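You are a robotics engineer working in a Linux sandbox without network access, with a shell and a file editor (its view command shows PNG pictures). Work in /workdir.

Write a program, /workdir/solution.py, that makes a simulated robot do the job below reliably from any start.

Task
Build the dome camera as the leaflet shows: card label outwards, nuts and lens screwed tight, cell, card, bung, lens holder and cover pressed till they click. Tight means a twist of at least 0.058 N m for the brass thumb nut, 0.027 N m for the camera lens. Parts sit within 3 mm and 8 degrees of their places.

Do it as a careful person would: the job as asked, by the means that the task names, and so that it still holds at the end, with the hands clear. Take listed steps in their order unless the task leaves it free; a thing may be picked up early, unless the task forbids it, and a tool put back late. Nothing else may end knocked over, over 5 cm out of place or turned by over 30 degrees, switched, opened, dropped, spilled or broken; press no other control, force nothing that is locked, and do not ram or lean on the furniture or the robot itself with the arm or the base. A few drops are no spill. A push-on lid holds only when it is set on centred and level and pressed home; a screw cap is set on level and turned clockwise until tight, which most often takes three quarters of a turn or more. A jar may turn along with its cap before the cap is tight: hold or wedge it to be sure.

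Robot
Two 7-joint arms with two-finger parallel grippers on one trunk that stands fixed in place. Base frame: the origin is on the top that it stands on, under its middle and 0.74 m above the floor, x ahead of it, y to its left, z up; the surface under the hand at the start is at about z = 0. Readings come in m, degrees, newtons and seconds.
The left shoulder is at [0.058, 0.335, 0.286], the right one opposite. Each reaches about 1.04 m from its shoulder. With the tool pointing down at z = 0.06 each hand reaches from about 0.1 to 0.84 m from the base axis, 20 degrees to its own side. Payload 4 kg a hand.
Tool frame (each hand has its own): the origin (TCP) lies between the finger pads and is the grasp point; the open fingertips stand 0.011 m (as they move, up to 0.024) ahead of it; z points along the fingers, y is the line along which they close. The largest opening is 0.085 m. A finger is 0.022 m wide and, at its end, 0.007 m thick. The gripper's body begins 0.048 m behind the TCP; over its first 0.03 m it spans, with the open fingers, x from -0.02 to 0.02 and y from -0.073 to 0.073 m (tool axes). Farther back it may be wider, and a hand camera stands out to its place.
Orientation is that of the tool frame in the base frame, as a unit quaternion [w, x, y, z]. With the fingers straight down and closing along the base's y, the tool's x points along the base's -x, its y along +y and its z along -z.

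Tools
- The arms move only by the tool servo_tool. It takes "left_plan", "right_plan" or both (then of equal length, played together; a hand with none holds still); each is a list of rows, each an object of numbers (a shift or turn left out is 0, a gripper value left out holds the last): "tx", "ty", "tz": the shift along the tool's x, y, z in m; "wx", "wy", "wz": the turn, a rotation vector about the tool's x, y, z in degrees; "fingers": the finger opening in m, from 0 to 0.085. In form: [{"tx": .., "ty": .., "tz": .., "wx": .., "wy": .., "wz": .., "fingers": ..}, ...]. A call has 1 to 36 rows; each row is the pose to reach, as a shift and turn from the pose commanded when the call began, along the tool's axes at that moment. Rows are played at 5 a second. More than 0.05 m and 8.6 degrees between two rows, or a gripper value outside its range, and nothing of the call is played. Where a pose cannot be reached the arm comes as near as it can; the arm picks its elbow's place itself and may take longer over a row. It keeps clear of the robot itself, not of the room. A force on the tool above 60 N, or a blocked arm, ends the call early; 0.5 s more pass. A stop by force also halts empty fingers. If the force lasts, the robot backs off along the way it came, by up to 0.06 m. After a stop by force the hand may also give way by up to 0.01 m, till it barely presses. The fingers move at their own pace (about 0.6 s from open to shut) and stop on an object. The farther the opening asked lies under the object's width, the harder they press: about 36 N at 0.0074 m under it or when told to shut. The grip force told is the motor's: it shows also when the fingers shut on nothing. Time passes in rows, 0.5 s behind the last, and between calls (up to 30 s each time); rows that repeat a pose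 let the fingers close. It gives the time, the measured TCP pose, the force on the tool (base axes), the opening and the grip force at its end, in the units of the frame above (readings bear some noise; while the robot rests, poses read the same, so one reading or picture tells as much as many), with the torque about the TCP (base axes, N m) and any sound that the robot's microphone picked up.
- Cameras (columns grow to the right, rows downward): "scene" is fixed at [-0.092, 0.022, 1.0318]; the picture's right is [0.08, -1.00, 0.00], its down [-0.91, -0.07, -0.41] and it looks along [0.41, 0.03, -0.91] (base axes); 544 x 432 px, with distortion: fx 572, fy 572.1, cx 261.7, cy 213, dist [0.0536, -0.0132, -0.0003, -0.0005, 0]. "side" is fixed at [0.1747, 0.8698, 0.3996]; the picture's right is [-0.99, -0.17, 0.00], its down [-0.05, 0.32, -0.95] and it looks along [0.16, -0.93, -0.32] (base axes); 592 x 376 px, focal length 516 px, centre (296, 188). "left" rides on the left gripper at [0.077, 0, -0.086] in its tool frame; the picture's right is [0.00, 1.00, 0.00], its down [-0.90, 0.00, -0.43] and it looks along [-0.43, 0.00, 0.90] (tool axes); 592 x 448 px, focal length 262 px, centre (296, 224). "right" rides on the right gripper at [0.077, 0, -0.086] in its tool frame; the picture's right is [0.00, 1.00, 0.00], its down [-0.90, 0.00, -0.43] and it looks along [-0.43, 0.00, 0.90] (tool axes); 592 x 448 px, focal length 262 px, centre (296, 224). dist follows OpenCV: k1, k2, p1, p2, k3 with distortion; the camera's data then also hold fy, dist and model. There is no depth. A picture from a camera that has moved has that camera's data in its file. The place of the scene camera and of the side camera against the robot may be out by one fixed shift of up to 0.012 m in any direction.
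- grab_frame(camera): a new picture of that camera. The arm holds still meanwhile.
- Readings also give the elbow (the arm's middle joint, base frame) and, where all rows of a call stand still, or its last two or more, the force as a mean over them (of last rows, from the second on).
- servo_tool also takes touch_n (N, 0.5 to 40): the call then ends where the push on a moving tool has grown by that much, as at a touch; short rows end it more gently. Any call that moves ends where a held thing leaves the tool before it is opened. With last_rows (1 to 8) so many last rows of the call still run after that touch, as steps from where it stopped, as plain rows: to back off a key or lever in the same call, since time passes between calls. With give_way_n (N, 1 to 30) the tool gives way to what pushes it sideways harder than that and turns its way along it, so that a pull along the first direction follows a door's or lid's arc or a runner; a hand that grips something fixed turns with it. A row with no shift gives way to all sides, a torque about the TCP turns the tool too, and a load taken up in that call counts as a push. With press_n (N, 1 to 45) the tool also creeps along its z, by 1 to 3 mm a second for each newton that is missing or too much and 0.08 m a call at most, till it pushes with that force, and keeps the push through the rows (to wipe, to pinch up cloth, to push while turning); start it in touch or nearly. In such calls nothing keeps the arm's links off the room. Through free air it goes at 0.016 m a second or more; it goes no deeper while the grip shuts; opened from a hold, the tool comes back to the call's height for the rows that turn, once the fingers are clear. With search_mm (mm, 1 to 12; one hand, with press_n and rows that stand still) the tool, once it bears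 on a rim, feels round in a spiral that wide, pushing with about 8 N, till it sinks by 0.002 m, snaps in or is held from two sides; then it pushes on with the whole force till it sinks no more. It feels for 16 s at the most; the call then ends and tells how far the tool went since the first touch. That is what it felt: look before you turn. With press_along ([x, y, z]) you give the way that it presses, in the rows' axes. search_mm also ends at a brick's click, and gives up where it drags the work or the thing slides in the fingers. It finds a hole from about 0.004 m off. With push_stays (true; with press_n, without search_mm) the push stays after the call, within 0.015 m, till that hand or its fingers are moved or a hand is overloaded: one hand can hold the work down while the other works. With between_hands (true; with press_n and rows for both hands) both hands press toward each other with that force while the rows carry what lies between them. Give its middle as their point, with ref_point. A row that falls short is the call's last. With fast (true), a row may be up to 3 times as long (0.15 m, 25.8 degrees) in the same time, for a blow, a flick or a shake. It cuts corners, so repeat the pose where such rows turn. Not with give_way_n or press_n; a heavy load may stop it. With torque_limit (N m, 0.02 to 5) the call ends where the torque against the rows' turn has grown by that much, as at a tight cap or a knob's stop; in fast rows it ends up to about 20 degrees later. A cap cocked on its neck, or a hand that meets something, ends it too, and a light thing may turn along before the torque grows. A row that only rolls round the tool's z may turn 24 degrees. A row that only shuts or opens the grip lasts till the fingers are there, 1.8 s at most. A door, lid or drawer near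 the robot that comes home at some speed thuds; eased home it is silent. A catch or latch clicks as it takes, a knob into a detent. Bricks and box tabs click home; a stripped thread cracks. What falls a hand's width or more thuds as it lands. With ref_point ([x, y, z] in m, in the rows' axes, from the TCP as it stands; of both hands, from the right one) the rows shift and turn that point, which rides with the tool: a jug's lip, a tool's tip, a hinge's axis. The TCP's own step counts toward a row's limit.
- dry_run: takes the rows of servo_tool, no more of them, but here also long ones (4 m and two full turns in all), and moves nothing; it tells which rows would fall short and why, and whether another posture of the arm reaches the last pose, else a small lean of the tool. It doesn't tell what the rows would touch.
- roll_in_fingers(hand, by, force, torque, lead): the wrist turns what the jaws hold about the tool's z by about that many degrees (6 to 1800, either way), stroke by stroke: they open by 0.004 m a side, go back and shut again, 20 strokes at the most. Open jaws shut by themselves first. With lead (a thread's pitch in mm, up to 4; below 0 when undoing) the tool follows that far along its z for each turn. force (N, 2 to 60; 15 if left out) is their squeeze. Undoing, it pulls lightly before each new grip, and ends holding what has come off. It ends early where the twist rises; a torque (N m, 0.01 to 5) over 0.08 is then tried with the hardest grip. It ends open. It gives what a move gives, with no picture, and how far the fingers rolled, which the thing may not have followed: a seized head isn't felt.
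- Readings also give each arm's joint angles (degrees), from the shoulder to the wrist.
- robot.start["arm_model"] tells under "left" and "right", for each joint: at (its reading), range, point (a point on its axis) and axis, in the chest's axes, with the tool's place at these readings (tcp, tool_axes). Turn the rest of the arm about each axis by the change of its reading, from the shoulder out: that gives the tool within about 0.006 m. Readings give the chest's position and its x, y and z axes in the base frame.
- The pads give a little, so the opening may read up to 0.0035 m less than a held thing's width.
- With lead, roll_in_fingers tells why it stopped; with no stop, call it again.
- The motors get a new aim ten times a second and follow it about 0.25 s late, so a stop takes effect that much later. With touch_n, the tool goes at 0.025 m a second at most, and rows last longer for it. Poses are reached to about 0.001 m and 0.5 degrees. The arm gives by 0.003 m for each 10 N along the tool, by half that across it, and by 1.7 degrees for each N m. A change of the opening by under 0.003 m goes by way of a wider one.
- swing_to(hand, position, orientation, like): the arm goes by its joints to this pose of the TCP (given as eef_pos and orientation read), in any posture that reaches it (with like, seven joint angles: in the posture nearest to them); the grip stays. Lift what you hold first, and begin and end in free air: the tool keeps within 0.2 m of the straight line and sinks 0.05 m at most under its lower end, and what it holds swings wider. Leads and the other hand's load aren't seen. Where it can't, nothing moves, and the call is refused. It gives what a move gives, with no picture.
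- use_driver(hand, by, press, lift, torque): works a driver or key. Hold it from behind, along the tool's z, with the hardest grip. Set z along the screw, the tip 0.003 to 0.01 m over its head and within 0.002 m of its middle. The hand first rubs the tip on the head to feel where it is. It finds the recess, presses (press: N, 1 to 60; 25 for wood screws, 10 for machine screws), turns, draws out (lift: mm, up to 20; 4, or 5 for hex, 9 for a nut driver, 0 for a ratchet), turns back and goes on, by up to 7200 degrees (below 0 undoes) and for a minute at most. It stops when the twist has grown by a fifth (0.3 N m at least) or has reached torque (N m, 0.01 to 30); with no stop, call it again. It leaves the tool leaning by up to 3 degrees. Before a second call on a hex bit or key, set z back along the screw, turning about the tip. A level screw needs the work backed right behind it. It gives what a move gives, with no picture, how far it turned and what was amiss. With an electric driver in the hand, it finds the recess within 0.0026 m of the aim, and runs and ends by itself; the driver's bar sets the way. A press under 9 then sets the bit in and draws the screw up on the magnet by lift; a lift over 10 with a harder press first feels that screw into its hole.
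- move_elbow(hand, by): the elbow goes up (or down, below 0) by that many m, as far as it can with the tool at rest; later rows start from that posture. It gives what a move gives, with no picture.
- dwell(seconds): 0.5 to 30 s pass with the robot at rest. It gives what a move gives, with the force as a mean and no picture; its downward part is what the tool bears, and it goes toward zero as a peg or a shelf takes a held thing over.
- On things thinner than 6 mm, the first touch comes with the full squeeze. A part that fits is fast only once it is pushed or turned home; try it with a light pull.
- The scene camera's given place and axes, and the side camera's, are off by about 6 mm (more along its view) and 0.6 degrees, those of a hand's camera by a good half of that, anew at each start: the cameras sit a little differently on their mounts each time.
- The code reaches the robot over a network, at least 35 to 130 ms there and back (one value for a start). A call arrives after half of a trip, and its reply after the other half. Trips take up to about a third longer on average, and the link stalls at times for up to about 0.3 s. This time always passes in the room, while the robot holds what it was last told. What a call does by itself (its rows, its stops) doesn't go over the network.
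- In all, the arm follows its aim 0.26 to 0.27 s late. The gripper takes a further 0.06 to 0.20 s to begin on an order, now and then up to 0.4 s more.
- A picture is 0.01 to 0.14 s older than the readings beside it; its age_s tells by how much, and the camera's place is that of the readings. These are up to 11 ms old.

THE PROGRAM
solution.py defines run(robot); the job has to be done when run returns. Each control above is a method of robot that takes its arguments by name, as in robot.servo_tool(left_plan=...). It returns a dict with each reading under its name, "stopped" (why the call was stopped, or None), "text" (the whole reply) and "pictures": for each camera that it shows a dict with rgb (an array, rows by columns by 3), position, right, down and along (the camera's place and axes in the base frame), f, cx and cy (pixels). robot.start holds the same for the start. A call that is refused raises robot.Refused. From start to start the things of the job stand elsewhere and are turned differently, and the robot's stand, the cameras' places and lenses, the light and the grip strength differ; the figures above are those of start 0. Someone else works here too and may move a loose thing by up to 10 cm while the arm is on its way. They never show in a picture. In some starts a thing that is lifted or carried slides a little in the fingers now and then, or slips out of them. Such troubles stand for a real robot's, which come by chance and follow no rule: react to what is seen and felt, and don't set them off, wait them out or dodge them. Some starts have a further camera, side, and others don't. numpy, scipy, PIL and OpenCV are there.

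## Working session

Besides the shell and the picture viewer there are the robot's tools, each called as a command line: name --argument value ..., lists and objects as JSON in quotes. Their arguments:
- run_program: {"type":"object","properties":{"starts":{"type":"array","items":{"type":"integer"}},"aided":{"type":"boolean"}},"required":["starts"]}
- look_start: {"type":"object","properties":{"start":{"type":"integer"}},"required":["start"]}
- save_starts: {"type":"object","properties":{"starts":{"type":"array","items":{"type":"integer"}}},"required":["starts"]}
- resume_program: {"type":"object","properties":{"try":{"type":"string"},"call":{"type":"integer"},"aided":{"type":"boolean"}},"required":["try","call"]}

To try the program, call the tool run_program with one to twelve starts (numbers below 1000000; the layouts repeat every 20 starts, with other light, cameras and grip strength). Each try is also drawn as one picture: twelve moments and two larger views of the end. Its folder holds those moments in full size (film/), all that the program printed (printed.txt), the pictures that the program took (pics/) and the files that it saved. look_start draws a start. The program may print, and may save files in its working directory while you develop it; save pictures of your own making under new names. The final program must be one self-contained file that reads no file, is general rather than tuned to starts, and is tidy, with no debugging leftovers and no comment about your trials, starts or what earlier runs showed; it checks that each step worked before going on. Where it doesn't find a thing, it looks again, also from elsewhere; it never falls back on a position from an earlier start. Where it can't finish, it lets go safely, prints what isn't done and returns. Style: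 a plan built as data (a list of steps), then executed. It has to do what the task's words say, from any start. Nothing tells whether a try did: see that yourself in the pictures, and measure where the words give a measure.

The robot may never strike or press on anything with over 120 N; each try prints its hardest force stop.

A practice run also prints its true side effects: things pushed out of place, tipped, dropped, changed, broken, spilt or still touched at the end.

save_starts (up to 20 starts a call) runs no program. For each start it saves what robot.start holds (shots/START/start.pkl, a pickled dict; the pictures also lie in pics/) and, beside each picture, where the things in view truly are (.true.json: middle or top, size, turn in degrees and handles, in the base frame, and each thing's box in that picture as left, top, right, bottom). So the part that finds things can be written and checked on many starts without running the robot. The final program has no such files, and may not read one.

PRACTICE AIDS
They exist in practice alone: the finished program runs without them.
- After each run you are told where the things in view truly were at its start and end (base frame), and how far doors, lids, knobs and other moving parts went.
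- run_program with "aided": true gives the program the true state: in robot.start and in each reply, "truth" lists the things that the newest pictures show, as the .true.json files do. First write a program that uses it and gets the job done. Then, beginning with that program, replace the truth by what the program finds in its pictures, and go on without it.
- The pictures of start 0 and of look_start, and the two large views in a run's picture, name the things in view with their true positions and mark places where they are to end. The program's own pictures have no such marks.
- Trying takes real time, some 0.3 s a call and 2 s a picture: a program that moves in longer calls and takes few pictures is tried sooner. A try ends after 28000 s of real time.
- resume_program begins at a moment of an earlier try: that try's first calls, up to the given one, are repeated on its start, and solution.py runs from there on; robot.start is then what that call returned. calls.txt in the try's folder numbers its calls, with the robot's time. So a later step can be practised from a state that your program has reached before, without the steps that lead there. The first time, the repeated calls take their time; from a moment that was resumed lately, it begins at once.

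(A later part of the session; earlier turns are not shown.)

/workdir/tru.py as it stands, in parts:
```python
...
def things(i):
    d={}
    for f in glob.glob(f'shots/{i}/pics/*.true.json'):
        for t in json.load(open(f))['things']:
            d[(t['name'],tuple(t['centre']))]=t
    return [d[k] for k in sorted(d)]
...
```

```bash
cd /workdir && ls -la . src dev runs
```

```text
.:
total 68
drwxr-xr-x  9 agent agent  4096 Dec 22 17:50 .
drwxr-xr-x 22 root  root   4096 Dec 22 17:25 ..
drwxr-xr-x  2 agent agent  4096 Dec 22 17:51 dev
drwxr-xr-x  2 agent agent  4096 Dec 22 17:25 pics
drwxr-xr-x  7 agent agent  4096 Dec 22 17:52 runs
drwxr-xr-x 22 agent agent  4096 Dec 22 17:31 shots
-rw-r--r--  1 agent agent 22020 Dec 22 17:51 solution.py
drwxr-xr-x  2 agent agent  4096 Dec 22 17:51 src
drwxr-xr-x  3 agent agent  4096 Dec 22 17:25 start0
-rw-r--r--  1 agent agent   538 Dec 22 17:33 tru.py
drwxr-xr-x  2 agent agent  4096 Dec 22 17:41 v

dev:
total 52
drwxr-xr-x 2 agent agent 4096 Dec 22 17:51 .
drwxr-xr-x 9 agent agent 4096 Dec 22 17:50 ..
-rw-r--r-- 1 agent agent  829 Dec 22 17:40 cv0.py
-rw-r--r-- 1 agent agent  770 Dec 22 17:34 e1.py
-rw-r--r-- 1 agent agent 2545 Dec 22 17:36 e2.py
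-rw-r--r-- 1 agent agent 2526 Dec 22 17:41 e3.py
-rw-r--r-- 1 agent agent 3036 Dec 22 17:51 e4.py
-rw-r--r-- 1 agent agent 1856 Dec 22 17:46 f1.py
-rw-r--r-- 1 agent agent 2837 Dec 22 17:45 fit0.py
-rw-r--r-- 1 agent agent 4383 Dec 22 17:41 lib0.py
-rw-r--r-- 1 agent agent  720 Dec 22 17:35 mont.py
-rw-r--r-- 1 agent agent 2483 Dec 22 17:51 rec.py

runs:
total 28
drwxr-xr-x 7 agent agent 4096 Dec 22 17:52 .
drwxr-xr-x 9 agent agent 4096 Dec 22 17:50 ..
drwxr-xr-x 4 agent agent 4096 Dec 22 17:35 002_start0
drwxr-xr-x 4 agent agent 4096 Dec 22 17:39 003_start0
drwxr-xr-x 4 agent agent 4096 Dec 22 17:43 004_start20
drwxr-xr-x 4 agent agent 4096 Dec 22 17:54 005_start13
drwxr-xr-x 4 agent agent 4096 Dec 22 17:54 005_start6

src:
total 28
drwxr-xr-x 2 agent agent  4096 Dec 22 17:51 .
drwxr-xr-x 9 agent agent  4096 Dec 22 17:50 ..
-rw-r--r-- 1 agent agent  3338 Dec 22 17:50 a_geometry.py
-rw-r--r-- 1 agent agent 13163 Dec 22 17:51 b_arm.py
```

```bash
cd /workdir && cat src/a_geometry.py src/b_arm.py
```

```text
"""Builds the dome camera with two arms, guided by the hand cameras and by touch.

Lengths are in metres and angles in degrees; tables of sizes are written in millimetres.
"""
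from dataclasses import dataclass, field
from functools import lru_cache
from itertools import product

import cv2
import numpy as np
from scipy.optimize import least_squares
from scipy.spatial.transform import Rotation

MM = 0.001
X, Y, Z = np.eye(3)


class Trouble(Exception):
    """A move, a look or a fit did not work out."""


# ---------------------------------------------------------------- geometry

def mm(*values):
    return np.array(values, float) * MM


def unit(vector):
    return vector / np.maximum(np.linalg.norm(vector, axis=-1, keepdims=True), 1e-12)


def wrap(angle, period=360):
    return (angle + period / 2) % period - period / 2


def turn(rotvec):
    return cv2.Rodrigues(np.radians(np.asarray(rotvec, float)))[0]


def rotvec_of(matrix):
    return Rotation.from_matrix(matrix).as_rotvec(degrees=True)


def heading(vector):
    return np.degrees(np.arctan2(vector[1], vector[0]))


def tool_axes(yaw, lean=0):
    """Fingers down. At yaw 0 the camera is on the robot's side; a lean above 0 lowers the camera."""
    return turn(Z * yaw) @ turn(-Y * lean) @ np.diag([-1.0, 1.0, -1.0])


@dataclass
class Pose:
    at: np.ndarray
    axes: np.ndarray = field(default_factory=lambda: np.eye(3))

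    def __matmul__(self, other):
        return Pose(self.place(other.at), self.axes @ other.axes)

    def place(self, points):
        return points @ self.axes.T + self.at

    def local(self, points):
        return (points - self.at) @ self.axes

    def inverse(self):
        return Pose(-self.at @ self.axes, self.axes.T)

    def shifted(self, shift):
        return Pose(self.at + shift, self.axes)

    def backed(self, distance):
        return self.shifted(-self.axes[:, 2] * distance)

    @property
    def yaw(self):
        return heading(self.axes[:, 1]) - 90

    @property
    def tilt(self):
        return np.degrees(np.arccos(np.clip(self.axes[2, 2], -1, 1)))


@dataclass
class Solid:
    """A box or an upright cylinder about its pose, given by half sizes."""
    pose: Pose
    half: np.ndarray
    round: bool = False

    def distance(self, points):
        offset = np.abs(self.pose.local(points))
        if self.round:
            offset = np.c_[np.hypot(offset[:, 0], offset[:, 1]), offset[:, 2]]
        over = offset - self.half[-offset.shape[1]:]
        return np.linalg.norm(np.maximum(over, 0), axis=1) + np.minimum(over.max(axis=1), 0)

    def moved(self, pose):
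        return Solid(pose @ self.pose, self.half, self.round)


def block(xs, ys, zs):
    ends = np.sort(mm(xs, ys, zs))
    return Solid(Pose(ends.mean(axis=1)), np.ptp(ends, axis=1) / 2)


def post(x, y, radius, zs):
    return Solid(Pose(mm(x, y, np.mean(zs))), mm(radius, radius, np.ptp(zs) / 2), True)


def clearance(solids, points, radii=0.0):
    """The least gap between the solids and balls about the points, up to 0.05 m."""
    middle = points.mean(axis=0)
    spread = np.linalg.norm(points - middle, axis=1).max() + np.max(radii) + 0.05
    near = [s for s in solids if np.linalg.norm(s.pose.at - middle) - np.linalg.norm(s.half) < spread]
    return min([0.05] + [(s.distance(points) - radii).min() for s in near])


# ---------------------------------------------------------------- the arms

WIDE = 0.085
TRAVEL_Z = 0.17
PARK_Z = 0.48
ROW_KEYS = ("tx", "ty", "tz", "wx", "wy", "wz")
TRUNK = [post(0, 0, 55, (0, 110)), block((-90, 80), (-32, 32), (70, 110)), block((-250, 25), (-25, 25), (100, 900))]


def tip_reach(opening):
    """How far the fingertips stand ahead of the TCP."""
    return np.sqrt(0.0575 ** 2 - (opening / 2 - 0.0055) ** 2) - 0.033


def hand_blocks(opening):
    """The pads, their backs, the linkage, the body and the cameras, in the tool frame."""
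    gap, tip = opening / 2 / MM, tip_reach(opening) / MM
    finger = [((-11, 11), (gap, gap + 7), (tip - 38, tip)), ((-8, 8), (gap + 7, gap + 13.5), (tip - 38, tip - 6)),
              ((-16, 16), (gap + 1, gap + 30), (tip - 56, tip - 38)),
              ((-20, 20), (gap, max(gap + 31, 67)), (-95, tip - 56))]
    blocks = [block(xs, np.multiply(ys, side), zs) for xs, ys, zs in finger for side in (1, -1)]
    return blocks + [block((-20, 20), (-42, 42), (-80, -48)), block((-39, 39), (-42, 42), (-150, -90)),
                     block((-56, -20), (-16, 16), (-122, -77)), block((62, 91), (-16, 16), (-120, -80)),
                     block((40, 102), (-16, 16), (-120, -100)), block((30, 90), (-46, 46), (-190, -130))]


@lru_cache(maxsize=None)
def _hand_points(opening_mm):
    points = []
    for index, solid in enumerate(hand_blocks(opening_mm * MM)):
        counts = np.ceil(solid.half * 2 / (0.004 if index < 4 else 0.012)).astype(int) + 1
        grid = np.array(list(product(*(np.linspace(-1, 1, n) for n in counts))))
        points.append(solid.pose.place(grid[np.abs(grid).max(axis=1) == 1] * solid.half))
    return np.vstack(points)


def hand_points(opening):
    return _hand_points(round(opening / MM))


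def between(start, goal, pivot=None, long_way=False):
    """Poses from start to goal, a row apart: straight, or on an arc about the pivot."""
    spin = wrap(goal.yaw - start.yaw)
    if long_way:
        spin -= np.copysign(360, spin)
    rest = rotvec_of((turn(Z * spin) @ start.axes).T @ goal.axes)
    pivot, sweep = (start.at, 0) if pivot is None else (pivot, wrap(heading(goal.at - pivot) - heading(start.at - pivot)))
    first, last = start.at - pivot, turn(-Z * sweep) @ (goal.at - pivot)
    arc = np.radians(sweep) * max(np.hypot(*first[:2]), np.hypot(*last[:2]))
    count = int(max(np.hypot(np.linalg.norm(last - first), arc) / 0.044, np.hypot(spin, np.linalg.norm(rest)) / 7.8)) + 1
    return [Pose(pivot + turn(Z * sweep * s) @ (first + (last - first) * s), turn(Z * spin * s) @ start.axes @ turn(rest * s))
            for s in np.linspace(0, 1, count + 1)[1:]]


class Link:
    """The line to the robot; it keeps the newest readings."""

    def __init__(self, robot):
        self.robot = robot
        self.reading = robot.start

    def call(self, control, **arguments):
        try:
            reply = getattr(self.robot, control)(**arguments)
        except self.robot.Refused as refusal:
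            raise Trouble(f"{control} was refused: {refusal}") from refusal
        if "left_eef_pos" in reply:
            self.reading = reply
        return reply


class Arm:
    """One arm: its readings, its kinematics and its moves."""

    def __init__(self, link, name, obstacles):
        self.link, self.name, self.obstacles = link, name, obstacles
        self.side = 1 if name == "left" else -1
        self.other = None
        start = link.robot.start
        model, chest = start["arm_model"][name], Pose(np.array(start["chest position"]), np.array(start["chest axes"]).T)
        self.zero, self.limits = np.array(model["at"]), np.array(model["range"])
        self.pivots, self.hinges = chest.place(np.array(model["point"])), unit(np.array(model["axis"]) @ chest.axes.T)
        self.tool = chest @ Pose(np.array(model["tcp"]), turn(rotvec_of(np.array(model["tool_axes"]).T)))
        self.shoulder = np.r_[self.pivots[0][:2], self.pivots[1][2]]

    def read(self, what):
        return np.array(self.link.reading[f"{self.name}_{what}"], float)

    @property
    def pose(self):
        return Pose(self.read("eef_pos"), Rotation.from_quat(np.roll(self.read("orientation"), -1)).as_matrix())

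    @property
    def joints(self):
        return self.read("joint angles")

    @property
    def opening(self):
        return float(self.read("opening"))

    def forward(self, joints):
        """The tool's pose, and each joint's place and axis."""
        axes, at, pivots, hinges = np.eye(3), np.zeros(3), [], []
        for pivot, hinge, angle in zip(self.pivots, self.hinges, joints - self.zero):
            pivots.append(axes @ pivot + at)
            hinges.append(axes @ hinge)
            axes = axes @ turn(hinge * angle)
            at = pivots[-1] - axes @ pivot
        return Pose(at, axes) @ self.tool, np.array(pivots), np.array(hinges)

    def solve(self, goal, joints, held=None):
        """The nearest joint angles that reach the goal, as the servo finds them, or None."""
        for _ in range(30):
            tool, pivots, hinges = self.forward(joints)
            error = np.r_[goal.at - tool.at, cv2.Rodrigues(goal.axes @ tool.axes.T)[0].ravel()]
            if np.abs(error).max() < 5e-4:
                return joints
            jacobian = np.vstack([np.cross(hinges, tool.at - pivots).T, hinges.T])
            if held is not None:
                jacobian[:, held] = 0
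            step = jacobian.T @ np.linalg.solve(jacobian @ jacobian.T + 1e-5 * np.eye(6), error)
            joints = joints + np.degrees(step) * min(1, 0.5 / np.abs(step).max())
        return None

    def slack(self, joints):
        return np.minimum(joints - self.limits[:, 0], self.limits[:, 1] - joints)

    def balls(self, joints):
        """The links, from the foot to the wrist, as a chain of balls."""
        tool, pivots, _ = self.forward(joints)
        chain = [(pivots[0] - Z * 0.11, pivots[1], 0.05), (pivots[1], pivots[3], 0.058), (pivots[3], pivots[5], 0.052),
                 (pivots[5], tool.backed(0.13).at, 0.048)]
        return (np.vstack([np.linspace(a, b, 12) for a, b, _ in chain]), np.repeat([r for _, _, r in chain], 12))

    def body(self):
        """This arm as it stands, as an obstacle for the other."""
        return ([Solid(Pose(centre), np.full(3, radius), True) for centre, radius in zip(*self.balls(self.joints))][::2]
                + [solid.moved(self.pose) for solid in hand_blocks(self.opening)])

    def fits(self, joints, solids, opening, room=0.008):
        """Whether this posture is off the joints' stops and clear of the solids and of the arm's own foot."""
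        if joints is None or self.slack(joints).min() < 2.5:
            return False
        centres, radii = self.balls(joints)
        hand = self.forward(joints)[0].place(hand_points(opening)[::3])
        foot = [post(*self.shoulder[:2] / MM, 52, (0, 340))]
        return (clearance(solids, centres[14:], radii[14:]) > room and clearance(solids + foot, hand) > room
                and clearance(foot, centres[36:], radii[36:]) > room)

    def follow(self, joints, path, solids, opening, room=0.008):
        """The posture in which the servo would end this path, or None if it would not get through."""
        for pose in path:
            joints = self.solve(pose, joints)
            if not self.fits(joints, solids, opening, room):
                return None
        return joints

    def postures(self, goal):
        """Postures that reach the goal, the one with the elbow straight above the arm first."""
        azimuth = heading(goal.backed(0.31).at - self.shoulder)
        roll = -self.side * wrap(goal.yaw - azimuth - 180)
        for swivel in (0, 30, -30, 60, -60):
            joints = self.solve(goal, np.array([-self.side * azimuth + 0.7 * swivel, 25, swivel, 100, 0, 60, roll]), held=2)
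            if joints is not None:
                yield wrap(joints)

    def servo(self, path, fingers=None, **options):
        """One call through these poses."""
        back, rows = self.pose.inverse(), []
        for pose in path:
            step = back @ pose
            rows.append(dict(zip(ROW_KEYS, np.r_[step.at, rotvec_of(step.axes)].tolist())))
            if fingers is not None:
                rows[-1]["fingers"] = float(fingers)
        return self.link.call("servo_tool", **{f"{self.name}_plan": rows}, **options)

    def play(self, path, fingers=None):
        """Through these poses in free air."""
        while path:
            turns = [np.linalg.norm(rotvec_of(self.pose.axes.T @ pose.axes)) for pose in path[:36]]
            count = next((i for i, angle in enumerate(turns) if angle > 160), len(turns))
            reply = self.servo(path[:count], fingers)
            if reply["stopped"] or np.linalg.norm(self.pose.at - path[count - 1].at) > 0.006:
                raise Trouble(f"the {self.name} arm did not get through: {reply['stopped'] or 'it fell short'}")
            path = path[count:]

    def move(self, goal, fingers=None):
        self.play(between(self.pose, goal), fingers)

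    def settle(self, goal, within=0.0004):
        """Corrects the pose in free air till it reads right."""
        for _ in range(5):
            error = self.pose.inverse() @ goal
            if np.hypot(*error.at[:2]) < within and abs(error.at[2]) < 0.001 and np.abs(rotvec_of(error.axes)).max() < 0.5:
                return
            self.move(goal)

    def grip(self, opening):
        return self.servo([self.pose] * 2, opening)

    def raised(self, pose, height):
        return pose.shifted(Z * max(0, height - pose.at[2]))

    def route(self, goal, solids, opening, height, onward=()):
        """A servo path up, across and down to the goal that leaves a good posture for going onward, or None."""
        start = self.pose
        near = np.linalg.norm((goal.at - start.at)[:2]) < 0.05
        for level in ([max(start.at[2], goal.at[2])] if near else []) + [height]:
            top, over = self.raised(start, level), self.raised(goal, level)
            for long_way in (False, True):
                path = between(top, over, self.shoulder, long_way)
                path = (between(start, top) if top.at[2] > start.at[2] + 0.002 else []) + path
                path += between(over, goal) if over.at[2] > goal.at[2] + 0.002 else []
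                joints = self.follow(self.joints, path, solids, opening, 0.004)
                if joints is not None and abs(joints[2]) < 75 and self.follow(joints, onward, [], opening, 0) is not None:
                    return path
        return None

    def posture_for(self, goal, solids, opening, onward=()):
        """A posture at the goal from which the onward path can be followed, or None."""
        return next((joints for joints in self.postures(goal) if self.slack(joints).min() > 5
                     and self.fits(joints, solids, opening) and self.follow(joints, onward, [], opening, 0) is not None), None)

    def swing(self, goal, solids, opening, onward):
        """Goes by the joints into a fresh posture at the goal, by way of the parking pose if need be."""
        joints = self.posture_for(goal, solids, opening, onward)
        if joints is None:
            raise Trouble(f"the {self.name} arm has no posture for that place")
        parked = next(self.postures(self.parking(self.pose.yaw)))
        for stops in ([joints], [np.r_[parked[:6], self.joints[6]], joints]):
            legs = zip([self.joints] + stops, stops)
            if all(self.fits(q, solids, opening, 0.002) for a, b in legs for q in np.linspace(a, b, 16)[2:]):
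                for stop in stops:
                    pose = self.forward(stop)[0]
                    reply = self.link.call("swing_to", hand=self.name, position=pose.at.tolist(), like=stop.tolist(),
                                           orientation=np.roll(Rotation.from_matrix(pose.axes).as_quat(), 1).tolist())
                    if reply["stopped"]:
                        raise Trouble(f"the {self.name} arm was stopped: {reply['stopped']}")
                return
        raise Trouble(f"the {self.name} arm has no clear way to that place")

    def travel(self, goal, fingers=None, height=TRAVEL_Z, onward=()):
        """Goes to a pose in free air, over everything that stands on the table."""
        opening = self.opening if fingers is None else max(fingers, self.opening)
        solids = self.obstacles() + self.other.body()
        path = self.route(goal, solids, opening, height, onward)
        if path is None:
            self.move(self.raised(self.pose, height + 0.03), fingers)
            over = self.raised(goal, height + 0.03)
            path = between(over, goal)
            self.swing(over, solids, opening, path + list(onward))
        self.play(path, fingers)

    def parking(self, yaw):
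        return Pose(self.shoulder * [1, 1, 0] + [0.29, 0, PARK_Z], tool_axes(yaw))

    def park(self):
        """Goes high up, out of the other arm's way."""
        if self.pose.at[2] < PARK_Z - 0.02:
            roll = np.clip(self.joints[6], -140, 140)
            self.travel(self.parking(180 - self.side * roll), height=TRAVEL_Z + 0.05)
```

```bash
cd /workdir && cat dev/rec.py dev/e4.py dev/fit0.py dev/f1.py dev/mont.py tru.py
```

```text
# ---- development harness (never part of the final program)
import pickle as _pk, time as _tm
np.set_printoptions(precision=4, suppress=True, linewidth=170)
class Recorder:
    def __init__(s, robot):
        s._r = robot; s.start = robot.start; s.Refused = robot.Refused; s.n = 0; s.pics = 0; s.tag = ''
        s.log = open('log.txt', 'w'); s.meta = open('meta.pkl', 'wb'); s.last = robot.start
        _pk.dump({k: v for k, v in robot.start.items() if k != 'pictures'}, s.meta)
    def note(s, *a):
        print('#', *a, file=s.log, flush=True)
    def __getattr__(s, name):
        def call(**k):
            try: r = getattr(s._r, name)(**k)
            except s.Refused as e:
                s.note('REFUSED', name, e); raise
            if name != 'dry_run': s.n += 1
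            if 'left_eef_pos' in r: s.last = r
            if name == 'grab_frame':
                c = k['camera']; m = {a: b for a, b in r['pictures'][c].items() if a != 'rgb'}
                m.update(camera=c, index=s.pics, call=s.n, tag=s.tag, truth=r.get('truth'), reading={a: b for a, b in s.last.items() if a.startswith(('left_', 'right_'))})
                _pk.dump(m, s.meta); s.meta.flush()
                print(s.n, 'PIC', s.pics, c, s.tag, file=s.log, flush=True); s.pics += 1
            elif 'left_eef_pos' in r:
                h = k.get('hand') or ('left' if 'left_plan' in k else 'right' if 'right_plan' in k else getattr(s, 'h', 'right')); s.h = h
                q = r[h + '_orientation']; A = Rotation.from_quat(np.roll(q, -1)).as_matrix(); P = Pose(np.array(r[h + '_eef_pos']), A)
                o = {a: (round(b, 3) if isinstance(b, float) else b) for a, b in k.items() if not a.endswith('_plan') and a not in ('hand', 'position', 'orientation', 'like')}
                ex = {a: b for a, b in r.items() if not a.startswith(('left', 'right', 'chest')) and a not in ('text', 'pictures', 'truth', 'time', 'stopped', 'hardest press of base, trunk or arm so far', 'stops so far')}
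                print(s.n, 't%.0f' % r['time'], name[:5], h[0], len(k.get(h + '_plan', [])), o or '', 'p', (P.at * 1000).round(1), 'yaw %.1f tilt %.1f' % (wrap(P.yaw), 180 - P.tilt), 'F', r[h + '_wrist_force'], 'Tz', r[h + '_torque'][2],
                      'op %.1f g %.0f' % (r[h + '_opening'] * 1000, r[h + '_finger_force']), 'j3 %.0f j7 %.0f' % (r[h + '_joint angles'][2], r[h + '_joint angles'][6]), r['stopped'] or '', ex or '', file=s.log, flush=True)
            return r
        return call
def furniture(b):
    lean = Pose(b + mm(192, 0, 0), turn(Y * 30))
    return TRUNK + [s.moved(Pose(b)) for s in (block((-600, 600), (-900, -610), (0, 1500)), block((395, 900), (-900, 900), (0, 1500)), post(95, -295, 75, (0, 50)), post(95, -295, 35, (0, 100)), post(0, 0, 66, (0, 45)))] + [block((0, 100), (-225, 235), (0, 310)).moved(lean)]
def run(robot):
    rec = Recorder(robot); link = Link(rec); solids = list(TRUNK)
    A = {h: Arm(link, h, lambda: solids) for h in ('left', 'right')}
    A['left'].other = A['right']; A['right'].other = A['left']
    truth = {}
    def snap(a, tag):
        rec.tag = tag; r = link.call('grab_frame', camera=a.name)
        for t in r['truth']: truth[t['name'], tuple(t['centre'])] = t
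    for t in robot.start['truth']: truth[t['name'], tuple(t['centre'])] = t
    ring = [t for t in truth.values() if t['name'].startswith('night')][0]['centre']
    b = np.array([ring[0] - 0.01, ring[1] + 0.135, 0])
    order = sorted(A.values(), key=lambda a: -a.pose.at[1] * a.side)
    for a in order:
        a.swing(Pose(np.array([0.33, 0.2 * a.side, 0.27]), tool_axes(0)), solids + a.other.body(), WIDE, []); snap(a, 'first')
    solids[:] = furniture(b)
    def aim(pt, dist, yaw, lean):
        R = tool_axes(yaw, lean)
        return Pose(pt - R @ (np.array([-0.43, 0, 0.903]) * dist + mm(77, 0, -86)), R)
    rng = np.random.default_rng(int(abs(ring[1]) * 1e4 + robot.start['left_wrist_force'][0] * 10 + 100))
    A['left'].park()
    for a in (A['right'], A['left']):
        s = a.side
        for yaw, lean in ((0, 0), (90, -25), (180, 0), (135, 25)):
            try: a.travel(aim(b + Z * 0.02, 0.17, yaw * s, lean)); snap(a, 'calib')
            except Trouble as e: print('calib', yaw, lean, e)
        for y in (0.06, 0.22, 0.38):
            try: a.travel(Pose(np.array([b[0] - 0.02, b[1] + s * y, 0.19]), tool_axes(90 * s))); snap(a, 'survey')
            except Trouble as e: print('survey', y, e)
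        for t in sorted(truth.values(), key=lambda t: t['centre'][1] * -s):
            c = np.array(t['centre']); 
            if 'leaflet' in t['name'] or 'cover' in t['name'] or (c[1] - b[1]) * s < 0: continue
            w = min(WIDE, t['size'][0] + 0.018); az = heading(c - a.shoulder)
            n = 2 if t['tilt'] else 1
            for lean, dy in [(0, d) for d in rng.permutation([-130, -90, -45, 0, 45, 90, 130])] + [(-20, 0), (-20, 30), (20, 0), (20, 25), (35, 0), (35, 25), (35, -25)]:
                yaw = az + 180 + dy
                if t['size'][0] > 0.05 or 'card' in t['name']: yaw = 90 * s
                g = Pose(c, tool_axes(yaw, lean)).backed(0.075)
                if a.posture_for(g, solids + a.other.body(), WIDE) is None: continue
                try: a.travel(g, w); snap(a, 'close ' + t['name']); n -= 1
                except Trouble as e: print(t['name'], e)
                if n == 0: break
            else: print('no view', t)
        if s < 0:
            a.travel(aim(b + mm(95, -295, 60), 0.2, -90, 0), WIDE); snap(a, 'close cover')
        a.park()
from cv0 import *
from scipy.optimize import least_squares
def circle(c,r,n=24):
    a=np.arange(n)*2*np.pi/n; e=np.c_[np.cos(a),np.sin(a),0*a]
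    return np.c_[np.array(c)+r*e, -e[:,1],e[:,0],0*a]
def line(a,b,n=6):
    a,b=np.array(a,float),np.array(b,float); t=(np.arange(n)[:,None]+.5)/n
    return np.c_[a+t*(b-a),np.tile((b-a)/np.linalg.norm(b-a),(n,1))]
def poly(P,n=6): return np.vstack([line(P[i],P[(i+1)%len(P)],n) for i in range(len(P))])
def rect(c,a,b,n=6): return poly([np.array(c)+[sx*a,sy*b,0] for sx,sy in((1,1),(-1,1),(-1,-1),(1,-1))],n)
class V:
    def __init__(s,p):
        s.p=p;s.R=camR(p);s.t=np.array(p['position']);s.f=p['f'];s.c=np.array([p['cx'],p['cy']])
        s.im=cv2.GaussianBlur(p['rgb'].astype(np.float32),(0,0),0.7)
        g=cv2.GaussianBlur(p['rgb'],(0,0),1).max(2)
    def proj(s,X,k):
        q=(X-s.t)@s.R.T
        q=(q-k[:3]/1000)@Rot.from_rotvec(k[3:6],degrees=True).as_matrix()
        f=s.f*(1+k[6]/100) if len(k)>6 else s.f
        return q[:,:2]/q[:,2:]*f+s.c-0.5
    def edges(s,E,pol,k,reach):
        u=s.proj(E[:,:3],k);d=s.proj(E[:,:3]+E[:,3:]*1e-4,k)-u;d/=np.linalg.norm(d,axis=1)[:,None]
        n=np.c_[-d[:,1],d[:,0]]
        t=np.arange(-reach-1,reach+1.01,0.25)
        m=(u[:,None]+t[None,:,None]*n[:,None]).astype(np.float32)
        pr=cv2.remap(s.im,m[...,0],m[...,1],cv2.INTER_CUBIC,borderMode=cv2.BORDER_REPLICATE)
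        g=pr[:,4:]-pr[:,:-4];t=t[2:-2]
        sc=np.where(pol[:,None]==0,np.linalg.norm(g,axis=2)/1.73,g.mean(2)*pol[:,None])
        pk=np.zeros_like(sc);pk[:,1:-1]=np.where((sc[:,1:-1]>=sc[:,2:])&(sc[:,1:-1]>=sc[:,:-2]),sc[:,1:-1],0)
        i=np.clip((pk*np.exp(-.5*(t/reach)**2)).argmax(1),1,len(t)-2);r=np.arange(len(i))
        a,b,c=sc[r,i-1],sc[r,i],sc[r,i+1]
        o=t[i]+0.25*np.clip(0.5*(a-c)/np.minimum(a-2*b+c,-1e-6),-.5,.5)
        w=np.clip(pk[r,i]/8,0,1)*(u>3).all(1)*(u<np.array([588,444])).all(1)*~((u[:,1]>270)&(np.abs(u[:,0]-296)>88))
        return n,u+o[:,None]*n,w
def fit(views,model,x0,reaches=(4,3,2,1.5,1.5),prior=None):
    x=np.array(x0,float)
    for reach in reaches:
        obs=[v.edges(*model(x,i),reach) for i,v in enumerate(views)]
        def res(x):
            out=[]
            for i,(v,(n,tg,w)) in enumerate(zip(views,obs)):
                E,_,k=model(x,i); out.append(w*((v.proj(E[:,:3],k)-tg)*n).sum(1))
            return np.concatenate(out+[(x-x0)*(0.01 if prior is None else prior)])
        r=least_squares(res,x,loss='cauchy',f_scale=reach/4,max_nfev=12);x=r.x
    w=np.concatenate([o[2] for o in obs]);e=r.fun[:len(w)][w>0.8]
    print('med',np.median(np.abs(e)),'n',len(e))
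    return x
def draw(v,E,k,X,half,sc):
    im=crop(v.p,X,half,sc,1.2,0.8);u0=np.round(proj(v.p,X))-half
    for u in (v.proj(E[:,:3],k)-u0)*sc: cv2.circle(im,(int(round(u[0])),int(round(u[1]))),1,(0,0,255),-1)
    return im
from fit0 import *
vs=[V(load('runs/003_start0/b%d'%i)) for i in (0,1,2,3,4,5,7,8,9,10,11,12)]+[V(load('runs/003_start0/ring%d'%i)) for i in (0,1)]
D=dict(bx=321,by=29.2,rz=21,ri=60.3,ro=62.3,cx=6,cy=-45.5,cz=22,co=9.7,ax=6,ay=45.5,az=22,ai=7.1,ao=9.1,ux=45.3,uy=-22.3,uz=22,ui=6.2,uo=10,kx=-46.5,ky=0,kz=28,ka=3.2,kb=14.5,
 gx=330,gy=-105,gz=23,gr=25,gl=20.5,glz=24,px=335,py=195,pz=19,pa=28, s1x=-20,s1y=-20,s2x=-20,s2y=20,s3x=22,s3y=0,sz=19,sr=4,st=1.8)
names=list(D)
def stud(c,r,eye):
    d=(eye-c)[:2];d/=np.linalg.norm(d);n=np.array([-d[1],d[0],0])
    return np.vstack([line(c+s*r*n+[0,0,.028],c+s*r*n+[0,0,.04],6) for s in(1,-1)])
def model(x,i):
    k=x[:7];d={n:v/1000 for n,v in zip(names,x[7:])};g=type('o',(),d);B=np.array([g.bx,g.by,0])
    L=[(circle(B+[0,0,g.rz],g.ri,72),1),(circle(B+[0,0,g.rz],g.ro,72),-1),(circle(B+[g.cx,g.cy,g.cz],g.co),1),
    (circle(B+[g.ax,g.ay,g.az],g.ai),1),(circle(B+[g.ax,g.ay,g.az],g.ao),-1),(circle(B+[g.ux,g.uy,g.uz],g.ui),1),(circle(B+[g.ux,g.uy,g.uz],g.uo),-1),(rect(B+[g.kx,g.ky,g.kz],g.ka,g.kb),0),(circle([g.gx,g.gy,g.gz],g.gr,36),0),(rect([g.px,g.py,g.pz],g.pa,g.pa,10),0)]
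    L+=[(circle([g.gx+g.gl*np.cos(a),g.gy+g.gl*np.sin(a),g.glz],0.002,8),-1) for a in np.arange(12)*np.pi/6]
    for c in ((g.s1x,g.s1y),(g.s2x,g.s2y),(g.s3x,g.s3y)):
        L+=[(circle(B+[*c,g.sz],g.sr,12),-1),(stud(B+[*c,0],g.st,vs[i].t),0)]
    return np.vstack([l[0] for l in L]),np.concatenate([[l[1]]*len(l[0]) for l in L]),k
x=np.r_[[1.8,-.6,4,.17,-.12,.1,0],list(D.values())]
x=fit(vs,model,x,(3,3),np.r_[[0.01]*6,100,.01,.01,[10]*(len(D)-2)])
print(x[:7])
x=fit(vs,model,x,(2,1.5,1.5))
print(x[:7],{n:round(float(v),2) for n,v in zip(names,x[7:])})
E,_,k=model(x,0)
mont([draw(vs[i],model(x,i)[0],k,X,h,330/h) for i,X,h in ((8,(0.323,0.028,0.02),80),(12,(0.33,-.105,0.02),60),(1,(0.335,.195,0.02),60))],'v/a.png',3)
import sys,cv2,numpy as np
def mont(ims,out,cols=3,labels=None):
    H=max(i.shape[0] for i in ims);W=max(i.shape[1] for i in ims)
    rows=-(-len(ims)//cols)
    o=np.zeros((rows*H,cols*W,3),np.uint8)
    for j,im in enumerate(ims):
        im=np.ascontiguousarray(im)
        if labels: cv2.putText(im,str(labels[j]),(3,14),0,0.5,(0,255,255),1)
        o[j//cols*H:j//cols*H+im.shape[0],j%cols*W:j%cols*W+im.shape[1]]=im
    cv2.imwrite(out,o)
if __name__=='__main__':
    out,cols,sc=sys.argv[1],int(sys.argv[2]),float(sys.argv[3])
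    fs=sys.argv[4:]
    mont([cv2.resize(cv2.imread(f),None,fx=sc,fy=sc,interpolation=cv2.INTER_CUBIC if sc>1 else cv2.INTER_AREA) for f in fs],out,cols,[f.split('/')[-1] for f in fs])
import json,glob
def things(i):
    d={}
    for f in glob.glob(f'shots/{i}/pics/*.true.json'):
        for t in json.load(open(f))['things']:
            d[(t['name'],tuple(t['centre']))]=t
    return [d[k] for k in sorted(d)]
if __name__=='__main__':
  for i in range(20):
    print('---',i)
    for t in things(i):
        print('  ',t['name'][:14].ljust(14),t['centre'],t['yaw'],t['tilt'],t['foot_top_z'], t['size'] if i==0 else '',{k:v for k,v in t.items() if k not in('name','centre','yaw','tilt','foot_top_z','size','box')} or '')
```

```bash
cd /workdir && ls runs/005_start6 runs/005_start6/pics | head -90; cat runs/005_start6/log.txt | grep PIC; python -c "
from tru import *
for t in things(6): print(t)
"
```

```text
runs/005_start6:
calls.txt
film
film.png
log.txt
meta.pkl
pics
printed.txt
solution.py

runs/005_start6/pics:
000_left.json
000_left.png
000_right.json
000_right.png
000_scene.json
000_scene.png
000_side.json
000_side.png
002_right.json
002_right.png
005_left.json
005_left.png
008_right.json
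008_right.png
014_right.json
014_right.png
016_right.json
016_right.png
018_right.json
018_right.png
021_right.json
021_right.png
023_right.json
023_right.png
026_right.json
026_right.png
030_right.json
030_right.png
034_right.json
034_right.png
037_right.json
037_right.png
040_right.json
040_right.png
042_right.json
042_right.png
045_right.json
045_right.png
048_right.json
048_right.png
052_left.json
052_left.png
054_left.json
054_left.png
059_left.json
059_left.png
061_left.json
061_left.png
064_left.json
064_left.png
066_left.json
066_left.png
068_left.json
068_left.png
071_left.json
071_left.png
073_left.json
073_left.png
075_left.json
075_left.png
078_left.json
078_left.png
080_left.json
080_left.png
083_left.json
083_left.png
085_left.json
085_left.png
088_left.json
088_left.png
090_left.json
090_left.png
093_left.json
093_left.png
2 PIC 0 right first
4 PIC 1 left first
7 PIC 2 right calib
11 PIC 3 right calib
13 PIC 4 right calib
15 PIC 5 right survey
17 PIC 6 right survey
19 PIC 7 right survey
21 PIC 8 right close brass thumb nut
24 PIC 9 right close brass thumb nut
27 PIC 10 right close lens holder
29 PIC 11 right close night lamp ring
31 PIC 12 right close board spacer
33 PIC 13 right close brass thumb nut
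35 PIC 14 right close camera lens
37 PIC 15 right close cover
40 PIC 16 left calib
42 PIC 17 left calib
46 PIC 18 left calib
48 PIC 19 left calib
50 PIC 20 left survey
52 PIC 21 left survey
54 PIC 22 left survey
56 PIC 23 left close drying capsule
58 PIC 24 left close cable hole bung
60 PIC 25 left close green sensor board
62 PIC 26 left close memory card
64 PIC 27 left close board spacer
66 PIC 28 left close board spacer
68 PIC 29 left close board spacer
70 PIC 30 left close blue circuit board
72 PIC 31 left close lens collar
74 PIC 32 left close brass thumb nut
{'name': 'blue circuit board', 'centre': [0.285, 0.045, 0.023], 'size': [0.056, 0.056, 0.011], 'yaw': -90.0, 'tilt': 0, 'foot_top_z': [0.017, 0.028], 'box': [182, 0, 236, 58]}
{'name': 'board spacer', 'centre': [0.389, -0.203, 0.014], 'size': [0.012, 0.012, 0.012], 'yaw': 56.0, 'tilt': 0, 'foot_top_z': [0.008, 0.02], 'box': [29, 118, 46, 128]}
{'name': 'board spacer', 'centre': [0.421, 0.121, 0.014], 'size': [0.012, 0.012, 0.012], 'yaw': 77.0, 'tilt': 0, 'foot_top_z': [0.008, 0.02], 'box': [273, 143, 282, 153]}
{'name': 'board spacer', 'centre': [0.463, 0.1, 0.006], 'size': [0.012, 0.012, 0.012], 'yaw': -87.0, 'tilt': 90, 'foot_top_z': [-0.002, 0.013], 'box': [260, 171, 269, 181]}
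{'name': 'brass thumb nut', 'centre': [0.373, -0.105, 0.013], 'size': [0.014, 0.013, 0.01], 'yaw': -151.0, 'tilt': 0, 'foot_top_z': [0.008, 0.018], 'box': [99, 104, 115, 116]}
{'name': 'brass thumb nut', 'centre': [0.421, -0.197, 0.013], 'size': [0.014, 0.013, 0.01], 'yaw': 120.0, 'tilt': 0, 'foot_top_z': [0.008, 0.018], 'box': [44, 142, 60, 153]}
{'name': 'brass thumb nut', 'centre': [0.468, -0.431, 0.007], 'size': [0.014, 0.013, 0.01], 'yaw': 88.0, 'tilt': 90, 'foot_top_z': [-0.002, 0.015]}
{'name': 'cable hole bung', 'centre': [0.331, 0.216, 0.018], 'size': [0.019, 0.019, 0.019], 'yaw': -128.0, 'tilt': 0, 'foot_top_z': [0.009, 0.028], 'box': [344, 66, 361, 84]}
{'name': 'camera lens', 'centre': [0.386, -0.153, 0.019], 'size': [0.02, 0.02, 0.021], 'yaw': 87.0, 'tilt': 0, 'foot_top_z': [0.008, 0.029], 'box': [57, 113, 81, 130]}
{'name': 'clock cell', 'centre': [0.047, 0.117, 0.013], 'size': [0.014, 0.014, 0.026], 'yaw': -158.0, 'tilt': 0, 'foot_top_z': [0.0, 0.026]}
{'name': 'drying capsule', 'centre': [0.254, 0.245, 0.021], 'size': [0.013, 0.013, 0.024], 'yaw': 74.0, 'tilt': 0, 'foot_top_z': [0.009, 0.033], 'box': [377, 0, 389, 6]}
{'name': 'green sensor board', 'centre': [0.285, 0.145, 0.02], 'size': [0.056, 0.056, 0.006], 'yaw': -90.0, 'tilt': 0, 'foot_top_z': [0.017, 0.023], 'box': [271, 0, 320, 58]}
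{'name': 'lens collar', 'centre': [0.396, -0.033, 0.017], 'size': [0.031, 0.031, 0.018], 'yaw': 104.0, 'tilt': 0, 'foot_top_z': [0.008, 0.026], 'box': [149, 117, 178, 142]}
{'name': 'lens holder', 'centre': [0.021, -0.406, 0.01], 'size': [0.02, 0.02, 0.02], 'yaw': 145.0, 'tilt': 0, 'foot_top_z': [0.0, 0.02]}
{'name': 'memory card', 'centre': [0.205, 0.13, 0.024], 'size': [0.024, 0.002, 0.032], 'yaw': -90.0, 'tilt': 0, 'foot_top_z': [0.008, 0.04]}
{'name': 'night lamp ring', 'centre': [0.28, -0.255, 0.02], 'size': [0.05, 0.05, 0.006], 'yaw': -90.0, 'tilt': 0, 'foot_top_z': [0.017, 0.023]}
```

View /workdir/start0/pics/000_scene.png

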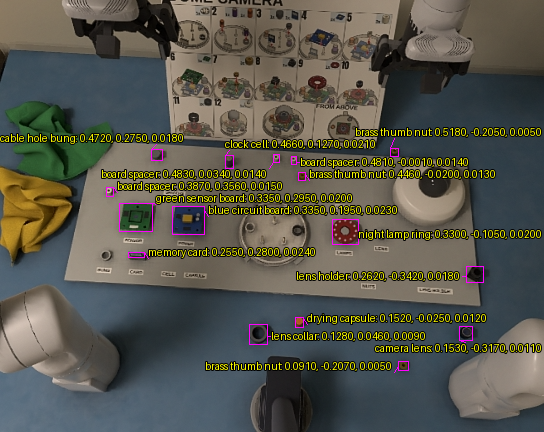

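```bash
cd /workdir && P=runs/005_start6/pics; python dev/mont.py v/a.png 3 1 $P/002_right.png $P/005_left.png $P/008_right.png $P/018_right.png $P/021_right.png $P/023_right.png $P/064_left.png $P/066_left.png $P/068_left.png; python dev/mont.py v/b.png 3 1 $P/026_right.png $P/034_right.png $P/037_right.png $P/040_right.png $P/045_right.png $P/048_right.png $P/073_left.png $P/075_left.png $P/078_left.png
```

```text
(no output)
```

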